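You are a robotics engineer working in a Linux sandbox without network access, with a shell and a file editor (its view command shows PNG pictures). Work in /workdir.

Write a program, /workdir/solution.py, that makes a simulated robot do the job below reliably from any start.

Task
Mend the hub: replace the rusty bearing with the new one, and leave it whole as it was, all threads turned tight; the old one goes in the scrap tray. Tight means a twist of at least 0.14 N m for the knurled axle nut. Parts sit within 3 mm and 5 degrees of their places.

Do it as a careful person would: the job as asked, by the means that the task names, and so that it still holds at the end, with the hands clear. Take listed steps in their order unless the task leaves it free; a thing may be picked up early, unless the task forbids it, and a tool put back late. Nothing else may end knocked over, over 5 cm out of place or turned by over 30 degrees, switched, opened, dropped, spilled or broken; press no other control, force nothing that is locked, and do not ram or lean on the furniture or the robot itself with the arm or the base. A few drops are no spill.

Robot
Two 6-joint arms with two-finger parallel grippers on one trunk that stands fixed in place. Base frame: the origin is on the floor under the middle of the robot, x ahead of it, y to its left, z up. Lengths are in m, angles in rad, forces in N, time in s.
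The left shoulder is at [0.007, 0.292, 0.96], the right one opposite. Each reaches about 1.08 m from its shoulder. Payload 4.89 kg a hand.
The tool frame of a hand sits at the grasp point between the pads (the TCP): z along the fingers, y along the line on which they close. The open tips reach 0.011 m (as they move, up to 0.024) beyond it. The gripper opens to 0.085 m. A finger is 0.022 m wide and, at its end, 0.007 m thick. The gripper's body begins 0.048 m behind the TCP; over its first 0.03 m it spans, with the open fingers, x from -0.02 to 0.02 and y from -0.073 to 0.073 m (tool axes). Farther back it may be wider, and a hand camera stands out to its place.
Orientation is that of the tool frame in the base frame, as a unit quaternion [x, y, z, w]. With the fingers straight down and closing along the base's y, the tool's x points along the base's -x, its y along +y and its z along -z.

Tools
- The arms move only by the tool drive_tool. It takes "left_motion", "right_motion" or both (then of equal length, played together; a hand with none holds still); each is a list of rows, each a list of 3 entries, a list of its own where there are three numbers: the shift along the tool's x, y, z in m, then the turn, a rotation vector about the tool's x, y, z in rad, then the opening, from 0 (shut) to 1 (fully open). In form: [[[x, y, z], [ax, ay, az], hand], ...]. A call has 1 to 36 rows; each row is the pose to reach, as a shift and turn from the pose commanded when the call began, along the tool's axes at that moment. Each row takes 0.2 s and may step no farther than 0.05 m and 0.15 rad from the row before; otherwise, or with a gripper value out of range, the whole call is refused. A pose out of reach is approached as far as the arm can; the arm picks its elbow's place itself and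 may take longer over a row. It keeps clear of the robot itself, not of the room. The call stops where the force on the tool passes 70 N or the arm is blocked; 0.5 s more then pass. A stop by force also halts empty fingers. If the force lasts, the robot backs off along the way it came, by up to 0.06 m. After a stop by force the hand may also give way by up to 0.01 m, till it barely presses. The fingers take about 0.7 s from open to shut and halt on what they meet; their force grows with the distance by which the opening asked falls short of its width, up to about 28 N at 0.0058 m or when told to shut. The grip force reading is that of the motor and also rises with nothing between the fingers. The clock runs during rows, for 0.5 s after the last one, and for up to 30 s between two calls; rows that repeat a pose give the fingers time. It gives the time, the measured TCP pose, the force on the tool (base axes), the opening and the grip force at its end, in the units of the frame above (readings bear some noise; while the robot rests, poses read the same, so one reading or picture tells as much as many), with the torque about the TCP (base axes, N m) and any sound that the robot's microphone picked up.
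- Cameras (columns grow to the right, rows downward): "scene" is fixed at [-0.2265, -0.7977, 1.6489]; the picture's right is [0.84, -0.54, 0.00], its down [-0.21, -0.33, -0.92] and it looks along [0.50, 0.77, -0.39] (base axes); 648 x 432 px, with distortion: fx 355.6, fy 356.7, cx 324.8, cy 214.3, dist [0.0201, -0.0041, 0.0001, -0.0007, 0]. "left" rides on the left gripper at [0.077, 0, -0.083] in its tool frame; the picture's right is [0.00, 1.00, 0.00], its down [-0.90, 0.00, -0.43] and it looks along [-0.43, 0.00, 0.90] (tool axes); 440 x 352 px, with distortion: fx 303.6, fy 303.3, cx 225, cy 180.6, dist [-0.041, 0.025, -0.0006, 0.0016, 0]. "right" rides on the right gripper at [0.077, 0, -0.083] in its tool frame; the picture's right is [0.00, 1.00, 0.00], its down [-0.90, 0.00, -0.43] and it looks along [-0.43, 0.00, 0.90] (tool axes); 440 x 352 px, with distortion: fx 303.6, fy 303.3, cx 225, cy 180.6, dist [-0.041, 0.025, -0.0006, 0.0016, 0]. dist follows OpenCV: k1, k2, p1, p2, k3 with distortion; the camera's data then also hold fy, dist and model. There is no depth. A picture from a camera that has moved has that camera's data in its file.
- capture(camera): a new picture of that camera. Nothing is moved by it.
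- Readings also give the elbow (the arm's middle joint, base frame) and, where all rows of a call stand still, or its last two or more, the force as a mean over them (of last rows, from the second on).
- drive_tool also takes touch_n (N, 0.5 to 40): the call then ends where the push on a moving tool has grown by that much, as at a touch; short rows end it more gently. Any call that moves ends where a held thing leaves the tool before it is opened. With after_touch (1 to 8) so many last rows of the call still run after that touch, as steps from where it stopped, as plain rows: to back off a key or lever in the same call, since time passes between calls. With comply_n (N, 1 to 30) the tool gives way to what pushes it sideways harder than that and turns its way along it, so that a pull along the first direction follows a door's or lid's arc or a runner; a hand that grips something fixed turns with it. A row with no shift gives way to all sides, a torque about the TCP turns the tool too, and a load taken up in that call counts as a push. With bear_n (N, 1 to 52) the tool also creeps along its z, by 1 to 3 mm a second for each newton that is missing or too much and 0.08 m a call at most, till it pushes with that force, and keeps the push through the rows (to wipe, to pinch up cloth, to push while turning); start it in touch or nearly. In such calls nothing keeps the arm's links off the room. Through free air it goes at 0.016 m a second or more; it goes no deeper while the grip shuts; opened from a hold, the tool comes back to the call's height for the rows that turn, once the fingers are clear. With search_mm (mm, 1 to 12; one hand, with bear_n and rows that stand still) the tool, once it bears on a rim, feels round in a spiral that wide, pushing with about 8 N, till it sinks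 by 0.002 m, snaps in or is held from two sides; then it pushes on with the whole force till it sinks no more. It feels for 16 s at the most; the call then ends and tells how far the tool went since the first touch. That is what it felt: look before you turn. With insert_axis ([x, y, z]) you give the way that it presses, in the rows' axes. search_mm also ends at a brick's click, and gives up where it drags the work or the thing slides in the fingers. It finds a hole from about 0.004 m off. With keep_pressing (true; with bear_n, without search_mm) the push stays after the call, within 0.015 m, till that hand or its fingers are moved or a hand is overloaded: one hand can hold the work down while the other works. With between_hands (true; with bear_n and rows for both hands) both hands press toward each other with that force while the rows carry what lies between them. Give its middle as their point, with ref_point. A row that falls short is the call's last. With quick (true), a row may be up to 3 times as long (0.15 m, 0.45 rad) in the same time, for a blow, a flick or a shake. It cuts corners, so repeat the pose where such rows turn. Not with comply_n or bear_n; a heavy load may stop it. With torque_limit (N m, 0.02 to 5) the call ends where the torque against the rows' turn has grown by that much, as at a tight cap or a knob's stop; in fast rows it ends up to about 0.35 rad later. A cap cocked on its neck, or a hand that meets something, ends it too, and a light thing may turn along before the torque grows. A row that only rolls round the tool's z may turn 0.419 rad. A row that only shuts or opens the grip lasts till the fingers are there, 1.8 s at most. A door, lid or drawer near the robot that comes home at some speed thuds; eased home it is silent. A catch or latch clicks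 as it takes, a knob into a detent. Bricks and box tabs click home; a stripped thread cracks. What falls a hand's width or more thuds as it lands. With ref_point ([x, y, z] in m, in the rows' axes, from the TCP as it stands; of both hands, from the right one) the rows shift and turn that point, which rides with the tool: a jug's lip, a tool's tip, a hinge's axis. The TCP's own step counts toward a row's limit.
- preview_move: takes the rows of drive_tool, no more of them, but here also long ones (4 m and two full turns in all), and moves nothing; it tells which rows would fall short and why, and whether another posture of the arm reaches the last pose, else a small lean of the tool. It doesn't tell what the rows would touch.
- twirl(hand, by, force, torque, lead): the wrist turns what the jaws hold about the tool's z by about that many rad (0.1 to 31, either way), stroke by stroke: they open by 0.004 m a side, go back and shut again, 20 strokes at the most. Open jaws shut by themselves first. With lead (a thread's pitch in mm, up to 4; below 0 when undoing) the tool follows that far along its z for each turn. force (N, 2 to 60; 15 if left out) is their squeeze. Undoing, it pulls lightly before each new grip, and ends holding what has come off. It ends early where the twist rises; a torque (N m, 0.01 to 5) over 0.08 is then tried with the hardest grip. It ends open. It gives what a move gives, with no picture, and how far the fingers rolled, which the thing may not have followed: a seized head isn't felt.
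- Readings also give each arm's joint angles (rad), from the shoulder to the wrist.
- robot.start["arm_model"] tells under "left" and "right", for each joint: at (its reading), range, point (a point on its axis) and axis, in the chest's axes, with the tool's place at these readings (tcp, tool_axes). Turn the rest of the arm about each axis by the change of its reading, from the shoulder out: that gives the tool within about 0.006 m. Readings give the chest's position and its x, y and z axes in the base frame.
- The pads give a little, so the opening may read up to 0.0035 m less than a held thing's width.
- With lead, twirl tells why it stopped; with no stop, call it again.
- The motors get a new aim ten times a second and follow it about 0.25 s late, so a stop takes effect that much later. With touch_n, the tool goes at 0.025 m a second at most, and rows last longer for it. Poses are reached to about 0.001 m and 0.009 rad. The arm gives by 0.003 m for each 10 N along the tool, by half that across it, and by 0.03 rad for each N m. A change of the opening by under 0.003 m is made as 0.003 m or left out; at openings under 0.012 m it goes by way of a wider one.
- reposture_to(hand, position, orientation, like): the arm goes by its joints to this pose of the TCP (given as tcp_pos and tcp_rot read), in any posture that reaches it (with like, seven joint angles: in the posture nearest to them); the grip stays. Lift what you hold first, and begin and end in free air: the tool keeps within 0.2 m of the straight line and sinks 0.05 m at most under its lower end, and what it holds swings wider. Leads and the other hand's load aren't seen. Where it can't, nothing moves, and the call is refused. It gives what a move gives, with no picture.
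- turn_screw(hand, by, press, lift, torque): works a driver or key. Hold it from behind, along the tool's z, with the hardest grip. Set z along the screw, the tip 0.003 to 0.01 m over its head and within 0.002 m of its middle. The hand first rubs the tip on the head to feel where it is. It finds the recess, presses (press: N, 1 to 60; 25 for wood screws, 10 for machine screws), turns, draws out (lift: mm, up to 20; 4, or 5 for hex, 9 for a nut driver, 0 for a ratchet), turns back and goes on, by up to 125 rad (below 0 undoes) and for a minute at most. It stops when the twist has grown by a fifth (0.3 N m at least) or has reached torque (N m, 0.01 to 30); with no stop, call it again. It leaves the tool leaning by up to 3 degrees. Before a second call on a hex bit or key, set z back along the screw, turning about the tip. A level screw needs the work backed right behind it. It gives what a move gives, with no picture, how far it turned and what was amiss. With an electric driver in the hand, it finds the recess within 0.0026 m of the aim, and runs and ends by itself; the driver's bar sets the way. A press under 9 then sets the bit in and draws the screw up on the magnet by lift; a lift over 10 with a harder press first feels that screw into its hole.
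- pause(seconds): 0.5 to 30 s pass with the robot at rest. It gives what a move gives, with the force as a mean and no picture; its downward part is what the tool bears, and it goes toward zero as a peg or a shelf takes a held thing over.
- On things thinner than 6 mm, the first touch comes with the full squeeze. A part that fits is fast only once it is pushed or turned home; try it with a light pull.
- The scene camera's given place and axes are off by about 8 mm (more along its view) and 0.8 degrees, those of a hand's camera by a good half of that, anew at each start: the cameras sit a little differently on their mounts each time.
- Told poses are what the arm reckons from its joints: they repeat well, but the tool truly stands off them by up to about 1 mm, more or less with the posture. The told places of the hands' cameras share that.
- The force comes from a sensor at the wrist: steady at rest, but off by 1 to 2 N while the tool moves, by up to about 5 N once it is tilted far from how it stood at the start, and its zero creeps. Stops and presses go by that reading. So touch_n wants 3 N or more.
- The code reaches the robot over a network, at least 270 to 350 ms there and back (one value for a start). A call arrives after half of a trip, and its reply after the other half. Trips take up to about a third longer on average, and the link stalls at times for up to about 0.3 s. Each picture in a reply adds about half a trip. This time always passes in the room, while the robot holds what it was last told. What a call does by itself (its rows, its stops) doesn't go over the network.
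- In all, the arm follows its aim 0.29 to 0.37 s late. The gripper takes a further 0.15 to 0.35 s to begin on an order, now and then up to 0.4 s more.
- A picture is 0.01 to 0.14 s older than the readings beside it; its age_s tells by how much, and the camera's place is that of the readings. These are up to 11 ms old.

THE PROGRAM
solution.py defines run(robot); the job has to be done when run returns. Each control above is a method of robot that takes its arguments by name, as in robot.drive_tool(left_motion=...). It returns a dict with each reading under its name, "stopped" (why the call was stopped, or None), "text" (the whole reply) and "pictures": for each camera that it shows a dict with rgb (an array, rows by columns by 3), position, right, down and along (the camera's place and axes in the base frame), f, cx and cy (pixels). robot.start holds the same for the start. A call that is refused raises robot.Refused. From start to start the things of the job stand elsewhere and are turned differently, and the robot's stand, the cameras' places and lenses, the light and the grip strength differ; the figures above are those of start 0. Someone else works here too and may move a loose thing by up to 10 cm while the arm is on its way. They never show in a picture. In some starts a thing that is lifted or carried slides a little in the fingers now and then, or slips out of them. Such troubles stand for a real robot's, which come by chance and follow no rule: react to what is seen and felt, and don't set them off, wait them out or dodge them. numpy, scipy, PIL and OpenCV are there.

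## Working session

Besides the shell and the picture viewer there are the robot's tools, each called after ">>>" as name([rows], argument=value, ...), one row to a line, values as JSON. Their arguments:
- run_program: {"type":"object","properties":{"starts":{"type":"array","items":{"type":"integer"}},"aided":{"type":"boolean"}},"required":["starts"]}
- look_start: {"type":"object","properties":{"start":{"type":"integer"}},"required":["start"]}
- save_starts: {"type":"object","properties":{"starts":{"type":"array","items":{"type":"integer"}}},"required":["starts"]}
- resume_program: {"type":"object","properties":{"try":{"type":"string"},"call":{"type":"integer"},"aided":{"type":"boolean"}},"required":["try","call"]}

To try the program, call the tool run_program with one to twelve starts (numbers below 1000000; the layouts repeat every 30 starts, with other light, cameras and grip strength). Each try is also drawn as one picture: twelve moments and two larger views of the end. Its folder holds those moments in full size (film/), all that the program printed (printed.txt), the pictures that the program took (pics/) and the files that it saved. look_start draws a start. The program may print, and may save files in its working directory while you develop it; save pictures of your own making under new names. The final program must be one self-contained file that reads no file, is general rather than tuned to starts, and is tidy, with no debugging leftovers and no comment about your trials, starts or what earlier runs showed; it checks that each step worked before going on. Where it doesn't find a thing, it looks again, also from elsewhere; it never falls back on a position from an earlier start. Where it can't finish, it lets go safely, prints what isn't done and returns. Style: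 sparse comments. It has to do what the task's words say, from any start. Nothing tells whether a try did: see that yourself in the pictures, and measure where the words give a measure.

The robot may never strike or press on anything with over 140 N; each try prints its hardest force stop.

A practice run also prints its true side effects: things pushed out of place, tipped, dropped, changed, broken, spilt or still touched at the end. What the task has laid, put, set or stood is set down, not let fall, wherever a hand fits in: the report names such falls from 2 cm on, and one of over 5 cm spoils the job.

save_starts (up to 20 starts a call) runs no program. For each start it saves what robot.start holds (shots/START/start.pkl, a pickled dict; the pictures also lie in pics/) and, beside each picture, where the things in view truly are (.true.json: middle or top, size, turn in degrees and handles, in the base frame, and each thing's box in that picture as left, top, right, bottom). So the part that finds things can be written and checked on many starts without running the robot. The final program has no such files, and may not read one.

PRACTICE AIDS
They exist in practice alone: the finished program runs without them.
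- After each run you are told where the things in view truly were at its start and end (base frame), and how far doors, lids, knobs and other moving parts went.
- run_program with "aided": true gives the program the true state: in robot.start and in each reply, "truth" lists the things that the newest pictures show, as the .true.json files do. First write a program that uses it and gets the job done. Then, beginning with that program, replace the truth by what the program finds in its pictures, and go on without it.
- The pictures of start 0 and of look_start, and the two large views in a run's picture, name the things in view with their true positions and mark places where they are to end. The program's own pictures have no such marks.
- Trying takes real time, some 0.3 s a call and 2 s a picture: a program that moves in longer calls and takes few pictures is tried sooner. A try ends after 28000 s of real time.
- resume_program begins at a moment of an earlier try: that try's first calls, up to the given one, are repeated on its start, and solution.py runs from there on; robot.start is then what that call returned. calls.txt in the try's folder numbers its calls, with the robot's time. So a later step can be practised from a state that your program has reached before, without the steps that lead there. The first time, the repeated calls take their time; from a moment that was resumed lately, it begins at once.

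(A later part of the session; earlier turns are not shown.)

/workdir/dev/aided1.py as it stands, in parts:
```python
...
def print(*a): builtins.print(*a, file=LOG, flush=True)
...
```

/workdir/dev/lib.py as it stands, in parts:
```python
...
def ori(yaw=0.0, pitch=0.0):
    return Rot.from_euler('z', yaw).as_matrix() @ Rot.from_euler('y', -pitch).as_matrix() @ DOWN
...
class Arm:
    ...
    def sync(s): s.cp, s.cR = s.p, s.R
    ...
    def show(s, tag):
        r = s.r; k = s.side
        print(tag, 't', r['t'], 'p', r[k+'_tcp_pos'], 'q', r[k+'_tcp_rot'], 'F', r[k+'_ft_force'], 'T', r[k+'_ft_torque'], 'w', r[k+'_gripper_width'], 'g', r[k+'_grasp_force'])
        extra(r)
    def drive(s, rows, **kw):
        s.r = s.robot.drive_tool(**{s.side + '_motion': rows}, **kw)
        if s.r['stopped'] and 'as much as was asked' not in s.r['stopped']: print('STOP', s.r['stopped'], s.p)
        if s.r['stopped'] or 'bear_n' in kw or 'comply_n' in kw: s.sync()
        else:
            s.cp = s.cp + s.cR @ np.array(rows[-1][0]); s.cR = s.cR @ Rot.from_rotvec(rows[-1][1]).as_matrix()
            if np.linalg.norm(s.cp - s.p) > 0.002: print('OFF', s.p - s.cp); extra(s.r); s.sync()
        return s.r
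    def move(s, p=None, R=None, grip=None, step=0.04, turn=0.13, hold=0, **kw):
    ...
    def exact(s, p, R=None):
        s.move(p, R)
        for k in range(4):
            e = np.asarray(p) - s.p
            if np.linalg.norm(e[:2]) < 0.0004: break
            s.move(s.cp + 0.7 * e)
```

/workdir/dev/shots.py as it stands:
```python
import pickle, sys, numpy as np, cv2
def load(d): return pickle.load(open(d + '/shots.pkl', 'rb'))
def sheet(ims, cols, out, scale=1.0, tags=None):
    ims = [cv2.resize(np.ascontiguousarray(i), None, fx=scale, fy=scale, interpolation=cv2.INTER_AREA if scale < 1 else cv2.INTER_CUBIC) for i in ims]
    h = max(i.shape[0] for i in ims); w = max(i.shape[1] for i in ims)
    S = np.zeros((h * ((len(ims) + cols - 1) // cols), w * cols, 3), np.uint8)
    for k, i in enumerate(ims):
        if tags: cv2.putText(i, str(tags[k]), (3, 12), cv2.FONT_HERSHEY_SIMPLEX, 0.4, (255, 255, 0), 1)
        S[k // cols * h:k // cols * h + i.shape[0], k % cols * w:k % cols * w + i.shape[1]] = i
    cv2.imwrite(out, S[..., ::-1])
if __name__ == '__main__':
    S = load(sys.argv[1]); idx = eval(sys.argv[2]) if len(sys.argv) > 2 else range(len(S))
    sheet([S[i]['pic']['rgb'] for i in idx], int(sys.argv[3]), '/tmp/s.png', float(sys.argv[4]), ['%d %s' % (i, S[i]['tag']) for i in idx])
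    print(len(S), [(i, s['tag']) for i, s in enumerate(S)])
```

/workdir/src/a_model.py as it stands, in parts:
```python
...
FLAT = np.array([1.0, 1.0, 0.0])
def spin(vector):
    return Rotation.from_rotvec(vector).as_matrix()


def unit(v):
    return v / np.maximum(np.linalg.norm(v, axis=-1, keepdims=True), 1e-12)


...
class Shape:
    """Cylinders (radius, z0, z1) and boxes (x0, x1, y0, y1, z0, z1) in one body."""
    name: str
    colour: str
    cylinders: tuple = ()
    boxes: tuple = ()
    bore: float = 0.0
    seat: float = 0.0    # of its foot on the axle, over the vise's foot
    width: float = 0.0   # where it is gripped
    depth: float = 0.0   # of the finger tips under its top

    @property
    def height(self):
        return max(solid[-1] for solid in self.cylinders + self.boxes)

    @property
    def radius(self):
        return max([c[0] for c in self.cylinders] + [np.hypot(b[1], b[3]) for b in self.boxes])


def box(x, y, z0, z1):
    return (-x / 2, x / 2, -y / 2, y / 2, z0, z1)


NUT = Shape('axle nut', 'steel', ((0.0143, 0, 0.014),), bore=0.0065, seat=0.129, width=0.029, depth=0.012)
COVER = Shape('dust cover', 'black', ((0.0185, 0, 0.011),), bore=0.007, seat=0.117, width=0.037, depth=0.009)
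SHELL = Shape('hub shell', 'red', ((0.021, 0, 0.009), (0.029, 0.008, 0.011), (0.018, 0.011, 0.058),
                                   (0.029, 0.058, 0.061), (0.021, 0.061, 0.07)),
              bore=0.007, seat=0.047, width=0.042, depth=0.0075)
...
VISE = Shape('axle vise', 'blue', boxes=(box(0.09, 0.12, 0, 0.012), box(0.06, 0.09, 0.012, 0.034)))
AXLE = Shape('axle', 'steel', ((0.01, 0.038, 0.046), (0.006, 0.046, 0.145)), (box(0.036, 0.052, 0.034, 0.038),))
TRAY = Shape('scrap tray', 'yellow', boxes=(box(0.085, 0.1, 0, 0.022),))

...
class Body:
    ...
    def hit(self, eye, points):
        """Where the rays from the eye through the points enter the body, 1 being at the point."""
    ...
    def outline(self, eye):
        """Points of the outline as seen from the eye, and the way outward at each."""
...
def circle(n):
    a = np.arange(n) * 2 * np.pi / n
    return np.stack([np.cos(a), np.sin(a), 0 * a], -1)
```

```bash
cd /workdir; cat > src/b_vision.py <<'E'


# ---------------------------------------------------------------- vision

CAMERA_AT = np.array([0.077, 0.0, -0.083])
CAMERA_AXES = np.array([[0, 1, 0], [-0.9028, 0, -0.43], [-0.43, 0, 0.9028]]).T


class View:
    """A hand camera's picture. `mount` is the camera's shift and turn off its nominal place."""

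    def __init__(self, picture, tcp, opening, mount):
        self.told = np.stack([picture[k] for k in ('right', 'down', 'along')], -1)
        tool = self.told @ CAMERA_AXES.T
        self.told_eye = tcp + tool @ CAMERA_AT
        self.fingers = Body(gripper(opening), tcp, tool)
        self.mount = mount
        self.focal = np.array([picture['f'], picture['fy']])
        self.centre = np.array([picture['cx'], picture['cy']])
        self.lens = np.asarray(picture['dist'], float)
        self.rgb = balanced(picture['rgb'])

    @property
    def eye(self):
        return self.told_eye + self.told @ self.mount[:3]

    @property
    def axes(self):
        return self.told @ spin(self.mount[3:])

    def project(self, points):
        c = (points - self.eye) @ self.axes
        x, y = np.moveaxis(np.clip(c[..., :2] / np.maximum(c[..., 2:], 1e-3), -2, 2), -1, 0)
        k1, k2, p1, p2, k3 = self.lens
        r2 = x * x + y * y
        gain = 1 + r2 * (k1 + r2 * (k2 + r2 * k3))
        bent = (x * gain + 2 * p1 * x * y + p2 * (r2 + 2 * x * x), y * gain + p1 * (r2 + 2 * y * y) + 2 * p2 * x * y)
        return np.stack(bent, -1) * self.focal + self.centre

    def on_plane(self, pixel, z):
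        flat = cv2.undistortPoints(np.reshape((pixel - self.centre) / self.focal, (1, 1, 2)), np.eye(3), self.lens)
        ray = self.axes @ np.append(flat, 1)
        return self.eye + ray * (z - self.eye[2]) / ray[2]

    def shows(self, points, bodies=(), margin=3):
        """Which points are in the picture and hidden by neither the fingers nor the bodies."""
        pixels = self.project(points)
        seen = np.all((pixels > margin) & (pixels < np.array(self.rgb.shape[1::-1]) - 1 - margin), -1)
        for body in (self.fingers, *bodies):
            seen &= body.hit(self.eye, points) > 0.995
        return seen


def balanced(rgb):
    """The picture scaled so that its bright, dull-coloured parts are a neutral 1."""
    rgb = cv2.GaussianBlur(rgb.astype(np.float32), (0, 0), 0.7) + 1
    pixels = rgb[::4, ::4].reshape(-1, 3)
    light = pixels.min(1)
    return rgb / np.median(pixels[light >= np.percentile(light, 60)], axis=0)


def likeness(rgb, colour):
    """About 1 for that colour and 0 for others."""
    r, g, b = np.moveaxis(rgb, -1, 0)
    level = (r + g + b) / 3 + 0.08
    value = {'red': lambda: (r - 1.6 * np.maximum(g, b)) / level / 0.45,
             'brown': lambda: np.minimum(r - 1.1 * g, 2.4 * g - r) / level / 0.15,
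             'yellow': lambda: (np.minimum(r, 1.4 * g) - 1.4 * b) / level / 0.4,
             'blue': lambda: (b - 1.15 * r) / level / 0.3,
             'seal': lambda: (b - 1.15 * np.maximum(r, g)) / level / 0.3,
             'black': lambda: (0.75 - np.maximum(r, b)) / 0.35}[colour]()
    return np.clip(value, 0, 1).astype(np.float32)


def sample(image, pixels):
    pixels = pixels.astype(np.float32)
    return cv2.remap(image, pixels[..., 0], pixels[..., 1], cv2.INTER_LINEAR, borderMode=cv2.BORDER_REPLICATE)


def edges(view, body, others, reach):
    """Match the body's outline to the picture: points, normals, pixels found and their weights."""
    points, outward = body.outline(view.eye)
    seen = view.shows(points + 0.001 * outward, others) & view.shows(points - 0.001 * outward, others)
    points, outward = points[seen], outward[seen]
    if not len(points):
        return points, np.zeros((0, 2)), np.zeros((0, 2)), np.zeros(0)
    pixels = view.project(points)
    normals = unit(view.project(points + 1e-4 * outward) - pixels)
    steps = np.arange(-reach - 1, reach + 1.01, 0.25)
    tangents = normals[:, ::-1] * [1, -1]
    lines = pixels[:, None] + steps[:, None] * normals[:, None]
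    profile = sum(sample(view.rgb, lines + k * tangents[:, None]) for k in (-1, 0, 1)) / 3
    if reach > 3 and body.shape.colour != 'steel':
        like = likeness(profile, body.shape.colour)
        change = np.maximum(like[:, :-8] - like[:, 8:], 0)
    else:
        change = np.linalg.norm(profile[:, :-8] - profile[:, 8:], axis=-1)
    steps = steps[4:-4]
    best = np.argmax(change * np.exp(-0.5 * (steps / reach) ** 2), 1)
    strength = change[np.arange(len(best)), best] * (np.abs(steps[best]) < reach)
    return points, normals, pixels + steps[best, None] * normals, np.minimum(strength / 0.15, 1)


def fit(views, bodies, freedom, others=(), reaches=(10, 6, 4, 2, 2)):
    """Move the bodies as one, and the camera on its mount, till the outlines match the views.

    `freedom` holds the spreads of the bodies' shift and turn and of the mount's shift and turn.
    Returns the share of the outline that matches."""
    freedom = np.resize(np.append(freedom, np.zeros(6)), 12)
    free = freedom > 0
    pivot, mount = bodies[0].middle, views[0].mount
    start, first = [(body.foot, body.rot) for body in bodies], mount.copy()

    def apply(x):
        change = np.zeros(12)
        change[free] = x * freedom[free]
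        mount[:] = first + change[6:]
        turn = spin(change[3:6])
        for body, (foot, rot) in zip(bodies, start):
            body.foot, body.rot = pivot + change[:3] + turn @ (foot - pivot), turn @ rot

    def misses():
        return np.concatenate([((view.project(local @ body.rot.T + body.foot) - found) * normals).sum(1)
                               for view, body, local, normals, found in matches])

    def residuals(x):
        apply(x)
        miss = misses()
        return np.append(weights * miss / (1 + (miss / (0.3 * reach)) ** 2) ** 0.25, x)

    x = np.zeros(free.sum())
    for reach in reaches:
        matches, weights = [], []
        for view in views:
            for body in bodies:
                rest = [b for b in (*bodies, *others) if b is not body]
                points, normals, found, weight = edges(view, body, rest, reach)
                matches.append((view, body, (points - body.foot) @ body.rot, normals, found))
                weights.append(weight)
        weights = np.concatenate(weights)
        if len(weights) < 20:
            return 0.0
        x = least_squares(residuals, x, max_nfev=12).x
        apply(x)
    return float(np.mean(weights * (np.abs(misses()) < 1)))
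E
cat >> src/a_model.py <<'E'


def gripper(opening):
    """Fingers and palm, in the tool frame."""
    y = opening / 2
    tip = np.interp(opening, (0, 0.032, 0.047, 0.085), (0.0236, 0.0232, 0.021, 0.011))
    knuckle = 0.05 + 0.27 * opening
    side = [(-0.011, 0.011, y, y + 0.008, tip - 0.038, tip),
            (-0.008, 0.008, y + 0.006, y + 0.016, tip - 0.04, tip - 0.018),
            (-0.02, 0.02, max(y, 0.012), knuckle, -0.05, tip - 0.038)]
    mirrored = [(x0, x1, -y1, -y0, z0, z1) for x0, x1, y0, y1, z0, z1 in side]
    return Shape('gripper', 'black', boxes=(*side, *mirrored, box(0.04, 2 * knuckle, -0.08, -0.048)))
E
cat > dev/vis.py <<'E'
import sys, glob, time; sys.path.insert(0, '/workdir/dev')
from shots import *
for f in ('a_model', 'b_vision'): exec(open('/workdir/src/%s.py' % f).read())
np.set_printoptions(precision=4, suppress=True, linewidth=160)
RUNS = sorted(glob.glob('/workdir/runs/013_*') + glob.glob('/workdir/runs/014_*'))
def view(s, mount): return View(s['pic'], np.array(s['p']), s['w'], mount)
def truth(S, name, rng=None):
    for s in (S if rng is None else [S[i] for i in rng]):
        for t in s['truth'] or []:
            if t['name'] == name: return np.array(t['centre'])
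def stack(foot, parts, rot=np.eye(3)):
    return [Body(VISE, foot.copy(), rot), Body(AXLE, foot.copy(), rot)] + [Body(p, foot + Z * p.seat, rot) for p in parts]
def draw(v, bodies, others=(), k=3, crop=None, size=100):
    im = np.clip(255 * (v.rgb / 1.6) ** 0.75, 0, 255).astype(np.uint8)
    im = cv2.resize(im, None, fx=k, fy=k, interpolation=cv2.INTER_CUBIC)
    for b in bodies:
        p, o = b.outline(v.eye)
        if b.shape.name != 'gripper': p = p[v.shows(p, [x for x in (*bodies, *others) if x is not b and x.shape.name != 'gripper'])]
        for u in v.project(p): cv2.circle(im, tuple(np.round(((u + 0.5) * k - 0.5) * 8).astype(int)), 8, (0, 255, 0), -1, cv2.LINE_AA, 3)
    if crop is not None:
        c = np.clip(v.project(crop).astype(int), size, np.array([440, 352]) - size) * k
        im = im[c[1] - size * k:c[1] + size * k, c[0] - size * k:c[0] + size * k]
    return im
E
cat > /tmp/t2.py <<'E'
exec(open('/workdir/dev/vis.py').read())
for d in RUNS:
    S=load(d); hub=truth(S,'hub shell')*FLAT+Z*0.85
    m=np.zeros(6); B=stack(hub+[0.003,-0.002,0],[SHELL,COVER,NUT]); V=[view(S[i],m) for i in (1,2,3,4,6,7,9,10)]
    t=time.time()
    q=fit(V,B,[0.01,0.01,0.003,0,0,0.05]+[0.005]*3+[0.01]*3,reaches=(20,12,8,4,2,2))
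    print(d[-7:],round(q,2),(B[0].foot-hub)*1000,round(B[0].rot[1,0],4),m*1000,round(time.time()-t,1))
    if '50' in d: sheet([draw(v,B,crop=hub+Z*0.08,size=90) for v in V[1:7]],3,'/tmp/s.png')
E
python3 /tmp/t2.py
```

```text
start74 0.88 [-0.1451  0.0362 -2.0188] -0.0004 [-0.7605 -2.8862 -6.7055 -8.113   6.0563 -7.1605] 1.7
start14 0.88 [-0.2418 -0.05   -1.8546] -0.0014 [ -3.5967  -2.9737  -8.8327 -14.2937   6.9465   4.9939] 2.1
start15 0.88 [ 0.2104  0.7355 -1.722 ] 0.0025 [ 0.0866 -3.3432 -1.4684 -7.3225 -0.767   6.6506] 2.1
start31 0.88 [ 0.5305 -0.2318 -1.1297] 0.0003 [-3.2181  1.1756 -5.0009  1.2732  8.6889  4.3992] 1.9
start35 0.86 [ 0.3355 -0.1508 -1.7012] 0.0024 [-2.7849  1.1046  2.527  -7.0825  9.7304  4.3849] 1.9
start45 0.87 [-0.0055 -0.4906 -2.2953] -0.0004 [ -1.9691   0.4822   2.9398 -12.2451  -4.5792  -3.5348] 1.9
start46 0.87 [ 0.356  -0.1326 -1.9744] 0.001 [  1.3505   0.92    -0.2993 -12.1572   0.1987  -1.8289] 1.9
start50 0.88 [ 0.1214  0.0122 -2.2093] 0.0017 [ 0.7409 -3.0667  0.6123 -8.4806  5.3668 -5.7501] 1.9
start56 0.87 [ 0.3707  0.213  -2.8713] 0.0022 [-0.6243 -2.4883  6.3864 -4.9282  3.1179  5.301 ] 1.9
start58 0.86 [-0.5272 -1.2481 -3.013 ] 0.0008 [  0.7922  -0.3571  -2.6098 -17.8295   2.266  -10.8167] 2.3
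```

View /tmp/s.png

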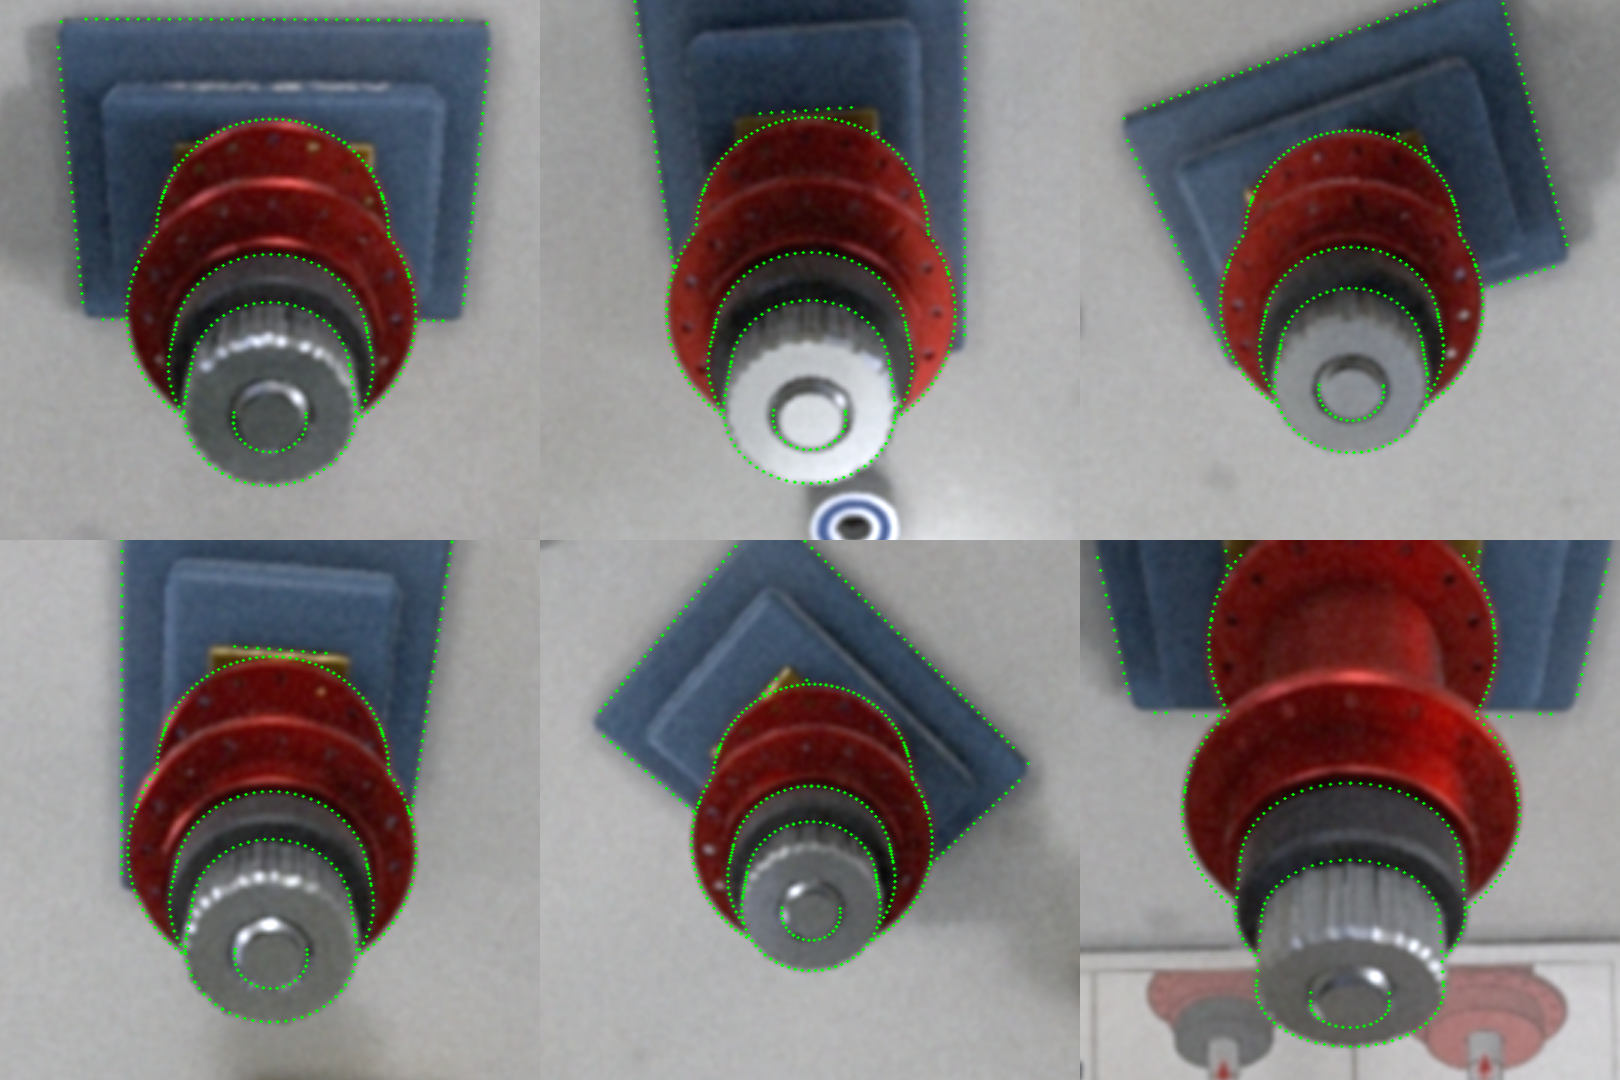

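```bash
cd /workdir; cat > dev/dims.py <<'E'
exec(open('/workdir/dev/vis.py').read())
shapes=dict(VISE=VISE,AXLE=AXLE,SHELL=SHELL,COVER=COVER,NUT=NUT,SPACER=SPACER,RUSTY=RUSTY)
data=[]
for d in RUNS:
    S=load(d); hub=truth(S,'hub shell')*FLAT+Z*0.85
    m=np.zeros(6); B=stack(hub,[SHELL,COVER,NUT]); V=[view(S[i],m) for i in (1,2,3,4,5,6,7,8,9,10)]
    fit(V,B,[0.01,0.01,0.001,0,0,0.05]+[0.005]*3+[0.01]*3,reaches=(20,12,8,4,2,2))
    sets=[(v,['SHELL','COVER','NUT']) for v in V]+[(view(S[i],m),p) for i,p in ((13,['SHELL','COVER']),(16,['SHELL']),(19,['RUSTY','SPACER']),(22,['RUSTY']),(24,[]))]
    data.append(dict(hub=hub,m=m,foot=B[0].foot,yaw=B[0].rot[1,0],sets=sets))
for it in range(4):
    keys={}; rows=[]; rhs=[]; W=[]
    def key(k): return keys.setdefault(k,len(keys))
    for n,D in enumerate(data):
        rot=spin(Z*D['yaw'])
        for v,names in D['sets']:
            names=['VISE','AXLE']+names
            B=[Body(shapes[k],D['foot']+Z*shapes[k].seat,rot) for k in names]
            for k,b in zip(names,B):
                P,N,F,w=edges(v,b,[x for x in B if x is not b],3 if it<2 else 2)
                if not len(P): continue
                u=v.project(P); miss=((u-F)*N).sum(1)
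                J=np.stack([((v.project(P+1e-5*e)-u)*N).sum(1)/1e-5 for e in np.eye(3)],1)
                Jm=[]
                for i in range(6):
                    v.mount[i]+=1e-5; Jm.append(((v.project(P)-u)*N).sum(1)/1e-5); v.mount[i]-=1e-5
                L=(P-b.foot)@rot
                for i in range(len(P)):
                    r={key((n,'p',j)):J[i,j] for j in range(3)}
                    r.update({key((n,'m',j)):Jm[j][i] for j in range(6)})
                    r[key((n,'yaw',0))]=J[i]@np.cross(Z,P[i]-b.foot)
                    l=L[i]
                    for j,(rad,z0,z1) in enumerate(b.shape.cylinders):
                        if abs(np.hypot(*l[:2])-rad)<1e-6 and z0-1e-6<l[2]<z1+1e-6:
                            r[key((k,'c',j,0))]=J[i]@unit(rot@(l*FLAT))
                            if abs(l[2]-z0)<1e-6: r[key((k,'c',j,1))]=J[i,2]
                            if abs(l[2]-z1)<1e-6: r[key((k,'c',j,2))]=J[i,2]
                            break
                    for j,s in enumerate(b.shape.boxes):
                        if s[4]-1e-6<l[2]<s[5]+1e-6 and (abs(abs(l[0])-s[1])<1e-6 or abs(abs(l[1])-s[3])<1e-6):
                            if abs(abs(l[0])-s[1])<1e-6: r[key((k,'b',j,1))]=J[i,0]*np.sign(l[0])
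                            if abs(abs(l[1])-s[3])<1e-6: r[key((k,'b',j,3))]=J[i,1]*np.sign(l[1])
                            if abs(l[2]-s[4])<1e-6: r[key((k,'b',j,4))]=J[i,2]
                            if abs(l[2]-s[5])<1e-6: r[key((k,'b',j,5))]=J[i,2]
                            break
                    rows.append(r); rhs.append(-miss[i]); W.append(w[i]/np.sqrt(1+(miss[i]/0.7)**2))
    A=np.zeros((len(keys),len(keys))); g=np.zeros(len(keys))
    for r,y,w in zip(rows,rhs,W):
        i=np.array(list(r)); a=np.array(list(r.values()))*w; A[np.ix_(i,i)]+=np.outer(a,a); g[i]+=a*y*w
    for k,i in keys.items():
        if isinstance(k[0],str): A[i,i]+=1/(1e-6 if k in (('NUT','c',0,2),('VISE','b',0,4)) else 0.0005)**2
        elif k[1]=='p' and k[2]==2: A[i,i]+=1/0.0001**2; g[i]+=(0.85-data[k[0]]['foot'][2])/0.0001**2
    x=np.linalg.solve(A,g)
    for k,i in keys.items():
        if isinstance(k[0],str):
            s=shapes[k[0]]; f='cylinders' if k[1]=='c' else 'boxes'; t=[list(c) for c in getattr(s,f)]; t[k[2]][k[3]]+=x[i]
            if f=='boxes' and k[3] in (1,3): t[k[2]][k[3]-1]-=x[i]
            shapes[k[0]]=replace(s,**{f:tuple(map(tuple,t))})
        elif k[1]=='p': data[k[0]]['foot']=data[k[0]]['foot']+np.eye(3)[k[2]]*x[i]
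        elif k[1]=='m': data[k[0]]['m'][k[2]]+=x[i]
        else: data[k[0]]['yaw']+=x[i]
    print(it,np.median(np.abs(rhs)))
for k,s in shapes.items(): print(k,np.round(np.array(s.cylinders)*1000,1).tolist(),np.round(np.array(s.boxes)*1000,1).tolist())
for D in data: print((D['foot']-D['hub'])*1000,D['m']*1000)
E
python3 dev/dims.py
```

```text
0 0.4999999999999902
1 0.25000000000000805
2 0.2500000000000004
3 0.24999999999999983
VISE [] [[-45.1, 45.1, -59.9, 59.9, -0.0, 9.8], [-29.1, 29.1, -45.0, 45.0, 12.0, 33.3]]
AXLE [[10.0, 38.0, 46.0], [5.8, 46.0, 144.1]] [[-18.1, 18.1, -26.1, 26.1, 38.2, 38.2]]
SHELL [[21.0, 0.0, 9.0], [28.7, 10.2, 12.1], [18.0, 11.0, 58.0], [28.7, 58.0, 59.7], [21.0, 61.0, 70.0]] []
COVER [[18.5, 2.0, 10.7]] []
NUT [[14.1, 1.8, 14.0]] []
SPACER [[9.4, 2.7, 49.5]] []
RUSTY [[15.5, 1.1, 10.8]] []
[-0.175   0.055  -0.1708] [-0.8434  0.0713 -5.13    1.7907  6.536  -7.9338]
[-0.2388  0.0478 -0.1943] [-3.5623 -0.2063 -6.9729 -4.6688  6.7393  4.8546]
[ 0.1148  0.7974 -0.0396] [ 0.173  -0.5325  0.2204  2.3551 -1.6812  8.3218]
[ 0.5195 -0.1349  0.0205] [-3.3235  3.2708 -2.928   9.1563  9.1086  5.0907]
[ 0.3217 -0.131  -0.0358] [-2.6649  3.5183  4.3476  1.6725  9.3915  4.0027]
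[-0.0843 -0.382  -0.2361] [-1.944   3.1411  4.3875 -3.6279 -5.0912 -1.4288]
[ 0.3456 -0.0635 -0.1113] [ 1.2053  3.5605  1.3806 -2.7992  0.9425 -3.4702]
[ 0.0809  0.1026 -0.2231] [ 0.6698 -0.1413  2.2837  1.4569  5.2969 -4.9326]
[ 0.2421  0.2687 -0.3518] [-0.6186  0.704   7.4544  5.0973  2.7188  6.4025]
[-0.5659 -1.0627 -0.3406] [  0.6291   2.8467  -1.4416  -7.9903   2.6561 -10.2466]
```

```bash
cd /workdir; python3 - <<'E'
import re
s=open('src/a_model.py').read()
a=s.index("NUT = Shape"); b=s.index("TRAY = Shape")
s=s[:a]+'''NUT = Shape('axle nut', 'steel', ((0.0141, 0.0015, 0.014),), bore=0.0065, seat=0.129, width=0.029, depth=0.012)
COVER = Shape('dust cover', 'black', ((0.0185, 0.0015, 0.011),), bore=0.007, seat=0.117, width=0.037, depth=0.009)
SHELL = Shape('hub shell', 'red', ((0.021, 0, 0.01), (0.0287, 0.01, 0.012), (0.018, 0.012, 0.058),
                                   (0.0287, 0.058, 0.06), (0.021, 0.06, 0.07)),
              bore=0.007, seat=0.047, width=0.042, depth=0.0075)
SPACER = Shape('spacer sleeve', 'yellow', ((0.0094, 0.001, 0.05),), bore=0.007, seat=0.056, width=0.019, depth=0.023)
RUSTY = Shape('rusty bearing', 'brown', ((0.0157, 0.0005, 0.01),), bore=0.007, seat=0.046, width=0.032, depth=0.0095)
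NEW = replace(RUSTY, name='new bearing', colour='seal')
VISE = Shape('axle vise', 'blue', boxes=(box(0.09, 0.12, 0, 0.01), box(0.058, 0.09, 0.01, 0.034)))
AXLE = Shape('axle', 'steel', ((0.01, 0.038, 0.046), (0.0058, 0.046, 0.1445)), (box(0.036, 0.052, 0.036, 0.038),))
'''+s[b:]
open('src/a_model.py','w').write(s)
E
cat >> dev/vis.py <<'E'
import os
def calib(d):
    f = d + '/cal.pkl'
    S = load(d); hub = truth(S, 'hub shell') * FLAT + Z * 0.85
    if not os.path.exists(f):
        m = np.zeros(6); B = stack(hub, [SHELL, COVER, NUT]); V = [view(S[i], m) for i in (1, 2, 3, 4, 6, 7, 9, 10)]
        fit(V, B, [0.01, 0.01, 0.0003, 0, 0, 0.05] + [0.005] * 3 + [0.01] * 3, reaches=(20, 12, 8, 4, 2, 2))
        pickle.dump((m, B[0].foot), open(f, 'wb'))
    m, foot = pickle.load(open(f, 'rb'))
    return S, m, foot, foot - hub
def tagged(S, tag): return [s for s in S if s['tag'] == tag]
E
cat > /tmp/t3.py <<'E'
exec(open('/workdir/dev/vis.py').read())
ims=[]
for d,tag in zip(RUNS,['overview','before nut','hover new','hover spacer','near nut','near shell']):
    S,m,foot,e=calib(d); v=view(tagged(S,tag)[0],m)
    ims.append(draw(v,[v.fingers],k=2)[340:])
sheet(ims,2,'/tmp/s.png')
E
python3 /tmp/t3.py
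```

```text
(no output)
```

View /tmp/s.png

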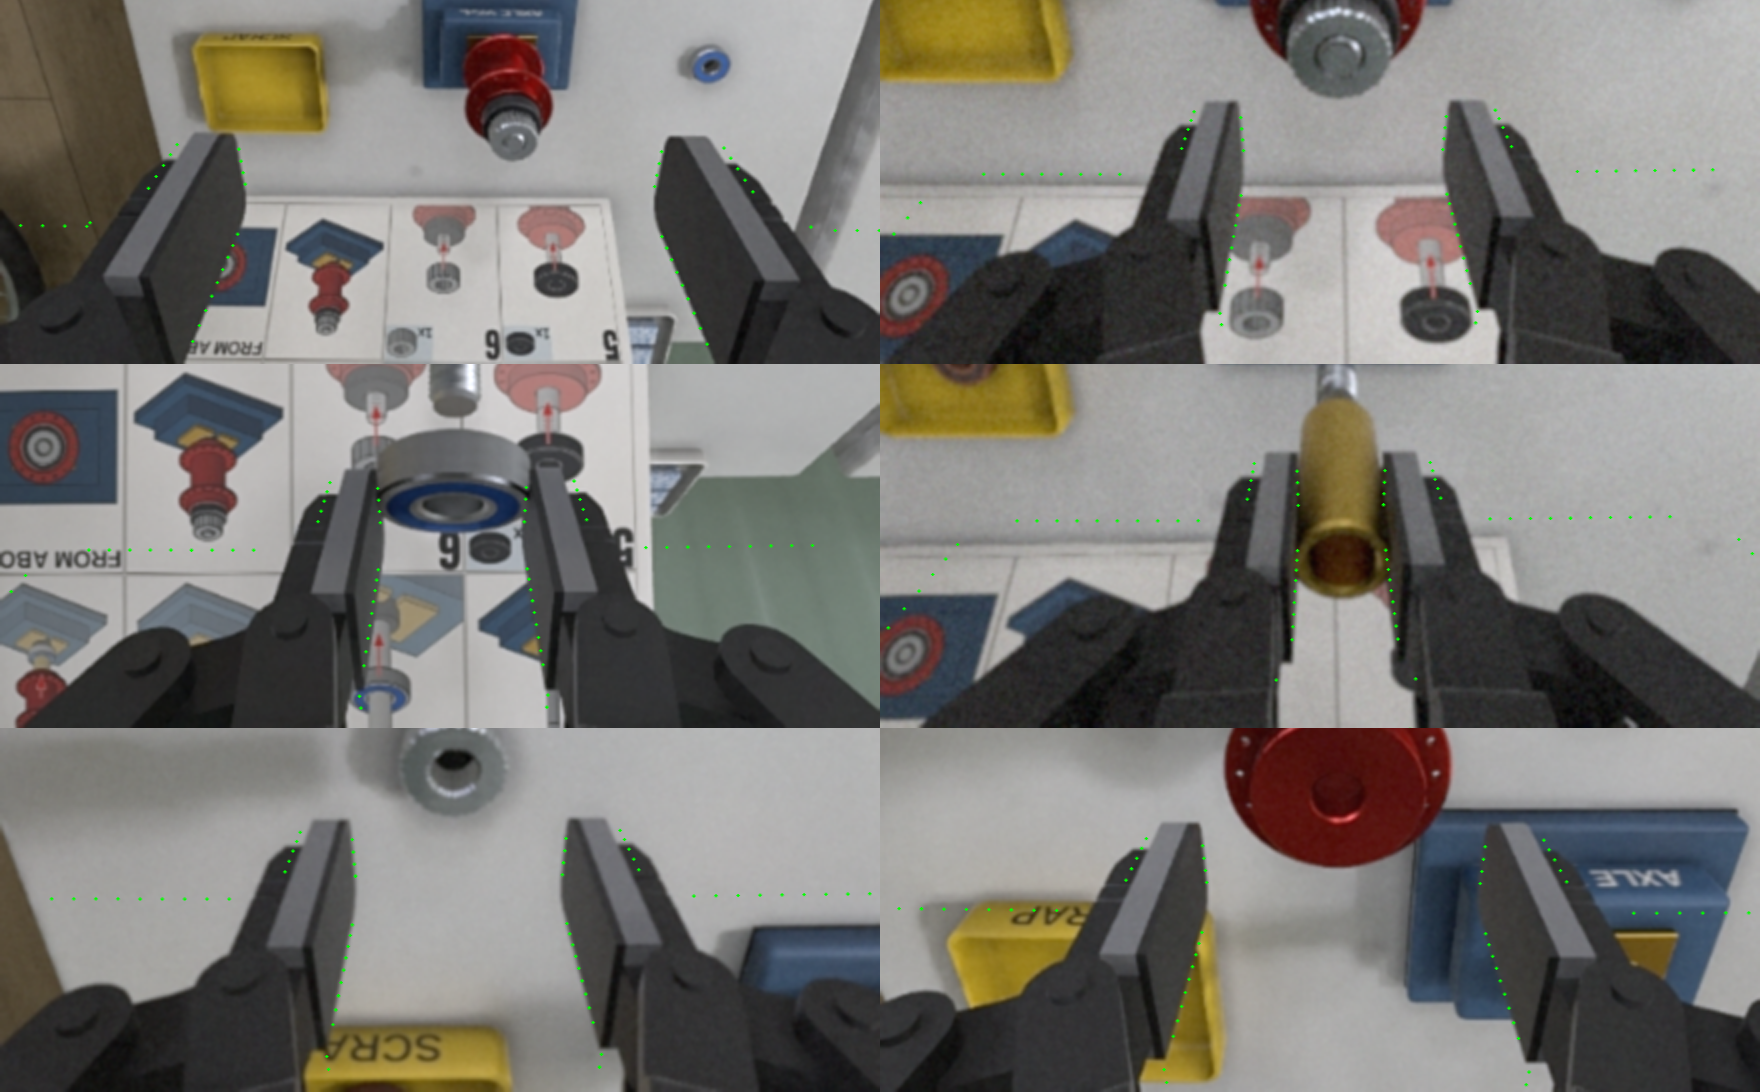

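```bash
cd /workdir; python3 - <<'E'
s=open('src/a_model.py').read()
a=s.index("    knuckle = 0.05")
s=s[:a]+'''    side = [(-0.011, 0.011, y, y + 0.0075, tip - 0.04, tip),
            (-0.008, 0.008, y + 0.007, y + 0.0145, tip - 0.04, tip - 0.006),
            (-0.019, 0.019, y, y + 0.028, -0.05, tip - 0.04),
            (-0.014, 0.014, y, 0.062 + 0.13 * opening, -0.07, tip - 0.054)]
    mirrored = [(x0, x1, -y1, -y0, z0, z1) for x0, x1, y0, y1, z0, z1 in side]
    return Shape('gripper', 'black', boxes=(*side, *mirrored, box(0.04, 0.1, -0.08, -0.048)))
'''
open('src/a_model.py','w').write(s)
E
cat > /tmp/t4.py <<'E'
exec(open('/workdir/dev/vis.py').read())
T={}
for d in RUNS:
    S,m,foot,e=calib(d)
    for tag,name,r,z in (('overview','new bearing',.012,.005),('table new','new bearing',.012,.005),('near new','new bearing',.012,.005),('in tray','rusty bearing',.011,.005),('table spacer','spacer sleeve',.0085,.025),('table shell','hub shell',.015,.035),('table cover','dust cover',.013,.0055),('table nut','knurled axle nut',.01,.007),('near nut','knurled axle nut',.01,.007),('table nut','knurled axle nut',.002,.007),('overview','scrap tray',.025,-.007),('before rusty','axle vise',.033,-.038)):
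        s=tagged(S,tag)[-1]; c=truth([s],name)
        if c is None: continue
        v=view(s,m); P=c+e+circle(24)*r+Z*z
        T.setdefault((tag,name,r),[]).append(np.median(sample(v.rgb,v.project(P)[None])[0],0))
for k,a in T.items(): print(k,' '.join('%.2f/%.2f/%.2f'%tuple(x) for x in a))
ims=[]
for d in RUNS:
    S,m,foot,e=calib(d)
    for tag,name in (('table nut','knurled axle nut'),('near nut','knurled axle nut'),('table new','new bearing'),('near new','new bearing'),('in tray','rusty bearing')):
        s=tagged(S,tag)[-1]; c=truth([s],name); v=view(s,m)
        if c is not None: ims.append(draw(v,[],k=2,crop=c,size=40))
sheet(ims,10,'/tmp/s.png')
E
python3 /tmp/t4.py
```

```text
('overview', 'new bearing', 0.012) 0.29/0.45/0.77 0.33/0.46/0.77 0.32/0.47/0.80 0.37/0.50/0.82 0.32/0.44/0.73 0.29/0.44/0.76 0.32/0.46/0.80 0.31/0.46/0.77 0.32/0.44/0.75 0.36/0.47/0.79
('table new', 'new bearing', 0.012) 0.24/0.43/0.83 0.24/0.42/0.83 0.25/0.44/0.84 0.25/0.43/0.81 0.24/0.41/0.79 0.24/0.43/0.85 0.25/0.44/0.84 0.25/0.43/0.83 0.30/0.48/0.89 0.26/0.44/0.83
('near new', 'new bearing', 0.012) 0.22/0.43/0.86 0.21/0.41/0.85 0.23/0.42/0.83 0.23/0.41/0.77 0.24/0.42/0.83 0.21/0.42/0.90 0.21/0.42/0.84 0.26/0.41/0.71 0.23/0.42/0.87 0.25/0.40/0.74
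('in tray', 'rusty bearing', 0.011) 0.33/0.27/0.25 0.34/0.26/0.22 0.33/0.27/0.24 0.32/0.26/0.24 0.34/0.27/0.24 0.32/0.26/0.23 0.31/0.24/0.22 0.34/0.28/0.25 0.33/0.27/0.23 0.37/0.28/0.24
('table spacer', 'spacer sleeve', 0.0085) 0.64/0.55/0.29 0.66/0.56/0.29 0.64/0.54/0.25 0.66/0.58/0.31 0.70/0.61/0.33 0.69/0.59/0.31 0.66/0.55/0.30 0.65/0.57/0.33 0.68/0.58/0.30 0.67/0.58/0.32
('table shell', 'hub shell', 0.015) 0.46/0.07/0.05 0.46/0.07/0.05 0.46/0.08/0.06 0.50/0.08/0.06 0.46/0.08/0.06 0.46/0.07/0.05 0.46/0.08/0.05 0.46/0.08/0.05 0.45/0.08/0.05 0.48/0.08/0.05
('table cover', 'dust cover', 0.013) 0.21/0.21/0.22 0.21/0.21/0.21 0.23/0.24/0.24 0.22/0.23/0.23 0.23/0.24/0.24 0.22/0.23/0.23 0.21/0.22/0.21 0.22/0.23/0.23 0.24/0.24/0.24 0.23/0.23/0.22
('table nut', 'knurled axle nut', 0.01) 0.58/0.61/0.61 0.58/0.61/0.62 0.58/0.61/0.61 0.63/0.66/0.67 0.60/0.62/0.64 0.58/0.62/0.62 0.60/0.64/0.66 0.54/0.58/0.60 0.56/0.60/0.63 0.60/0.64/0.65
('near nut', 'knurled axle nut', 0.01) 0.48/0.51/0.51 0.45/0.49/0.48 0.48/0.51/0.51 0.48/0.52/0.52 0.47/0.50/0.49 0.46/0.49/0.49 0.48/0.51/0.51 0.47/0.49/0.48 0.44/0.46/0.46 0.52/0.54/0.53
('table nut', 'knurled axle nut', 0.002) 0.06/0.07/0.06 0.07/0.07/0.06 0.07/0.07/0.06 0.07/0.08/0.06 0.06/0.06/0.06 0.06/0.06/0.05 0.07/0.08/0.06 0.06/0.06/0.06 0.06/0.06/0.05 0.10/0.09/0.07
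('overview', 'scrap tray', 0.025) 0.86/0.68/0.12 0.82/0.65/0.11 0.82/0.66/0.13 0.85/0.68/0.14 0.84/0.67/0.12 0.87/0.69/0.11 0.81/0.65/0.11 0.84/0.68/0.10 0.86/0.68/0.10
('before rusty', 'axle vise', 0.033) 0.24/0.33/0.46 0.23/0.34/0.47 0.25/0.35/0.47 0.25/0.34/0.47 0.25/0.34/0.45 0.25/0.34/0.47 0.24/0.33/0.43 0.25/0.34/0.46 0.25/0.36/0.48 0.26/0.34/0.45
```

View /tmp/s.png

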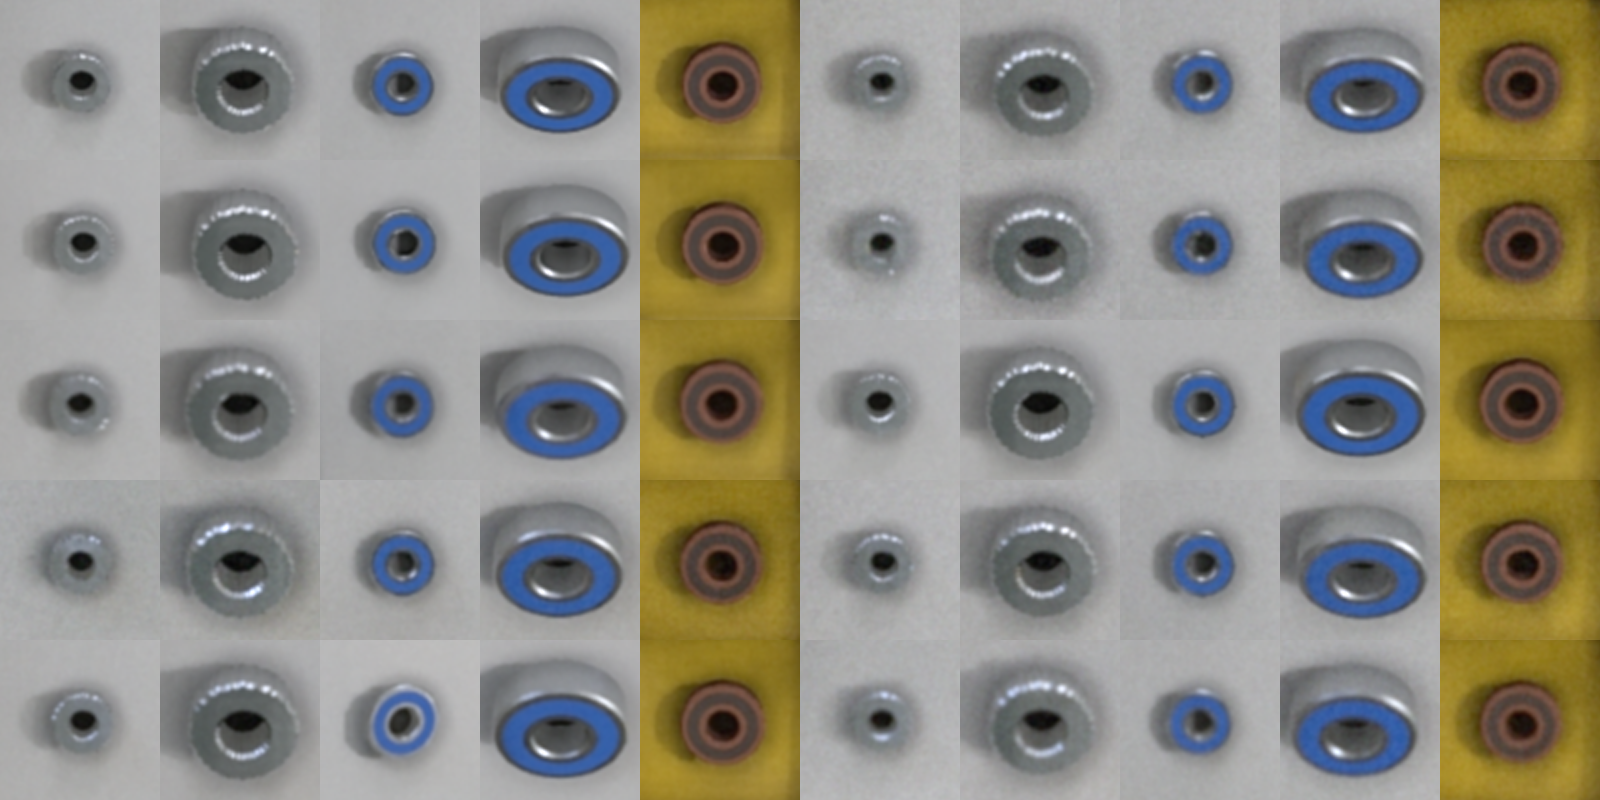

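```bash
cd /workdir; cat > /tmp/t5.py <<'E'
exec(open('/workdir/dev/vis.py').read())
CELL=0.002
ims=[]
for d in RUNS:
    S,m,foot,e=calib(d); v=view(S[0],m)
    G=foot+np.stack(np.meshgrid(np.arange(-.24,.3,CELL),np.arange(-.36,.36,CELL),[0],indexing='ij'),-1)[:,:,0]
    seen=v.shows(G); rgb=sample(v.rgb,v.project(G))
    L=cv2.GaussianBlur(np.log(rgb.mean(-1)),(0,0),0.8)
    g=np.hypot(*np.gradient(L))
    lvl=rgb.mean(-1); sat=np.ptp(cv2.GaussianBlur(rgb,(0,0),1),axis=-1)/lvl
    plain=seen&(g<0.035)&(sat<0.2)&(lvl>0.42)
    n,lab=cv2.connectedComponents(cv2.erode(plain.astype(np.uint8),np.ones((3,3))),connectivity=4)
    ring=np.abs(np.linalg.norm(G-foot,axis=-1)-0.09)<0.01
    c=np.bincount(lab[ring]); c[0]=0; free=lab==c.argmax()
    im=np.clip(rgb*140,0,255); im[free]=im[free]*[0.8,1.1,0.8]; im[~plain&seen]=im[~plain&seen]*0.6+[100,0,60]; im[~seen]=0
    ims.append(np.clip(im,0,255).astype(np.uint8))
sheet(ims,4,'/tmp/s.png',1.1)
E
python3 /tmp/t5.py
```

```text
(no output)
```

View /tmp/s.png

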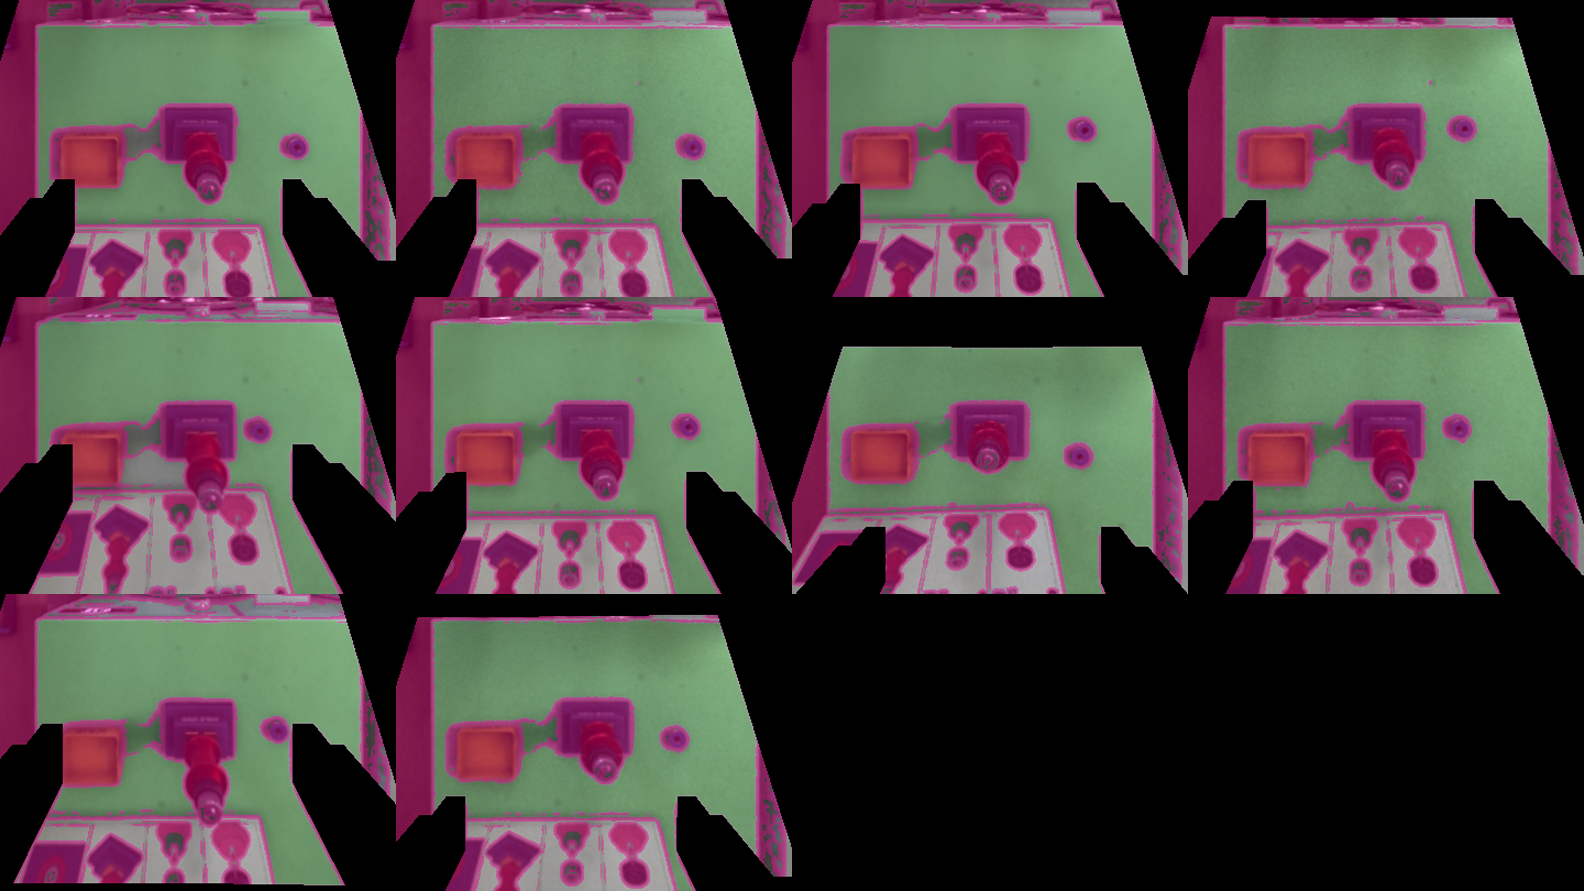

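```bash
cd /workdir; cat > dev/explore9.py <<'E'
import builtins
LOG = open('log.txt', 'w')
def print(*a): builtins.print(*a, file=LOG, flush=True)
def run(robot):
    a = Arm(robot, 'right'); l = Arm(robot, 'left')
    T = {t['name']: t for t in robot.start['truth']}
    hub = np.array(T['hub shell']['centre']) * [1, 1, 0]
    l.move([0.38, 0.5, 1.2])
    def look():
        a.move(grip=0.55, hold=2); a.move(hub + Z * 1.08); a.move(R=ori())
        print([(t['name'][:7], t['yaw'], t['centre']) for t in robot.capture(camera='right')['truth'] if t['name'] in ('knurled axle nut', 'axle vise')])
        a.move(hub + Z * 1.02); a.exact(hub + Z * 1.0035, ori())
    def sweep(step, n, stop=9):
        a.move(grip=0); a.move(hold=2); out = []
        for k in range(n):
            a.drive([[[0, 0, 0], [0, 0, step], 0]] * 3)
            out.append('%.2f' % a.r['right_ft_torque'][2])
            if abs(a.r['right_ft_torque'][2]) > stop: break
        print('sweep', step, a.r['right_gripper_width'], ' '.join(out))
    a.move(hub + Z * 1.1, ori(), grip=0.55); look()
    sweep(-0.01, 30); look()
    a.r = robot.twirl(hand='right', by=-3, force=30, lead=-1.75); a.sync(); look()
    a.r = robot.twirl(hand='right', by=10, force=20, lead=1.75, torque=0.22); a.sync(); a.show('tw'); look()
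    sweep(-0.01, 30); look()
    a.r = robot.twirl(hand='right', by=10, force=20, lead=1.75, torque=0.3); a.sync(); a.show('tw'); look()
    sweep(0.01, 70); look()
    sweep(-0.01, 30); look()
E
cat dev/lib.py dev/explore9.py > solution.py
```

```text
(no output)
```

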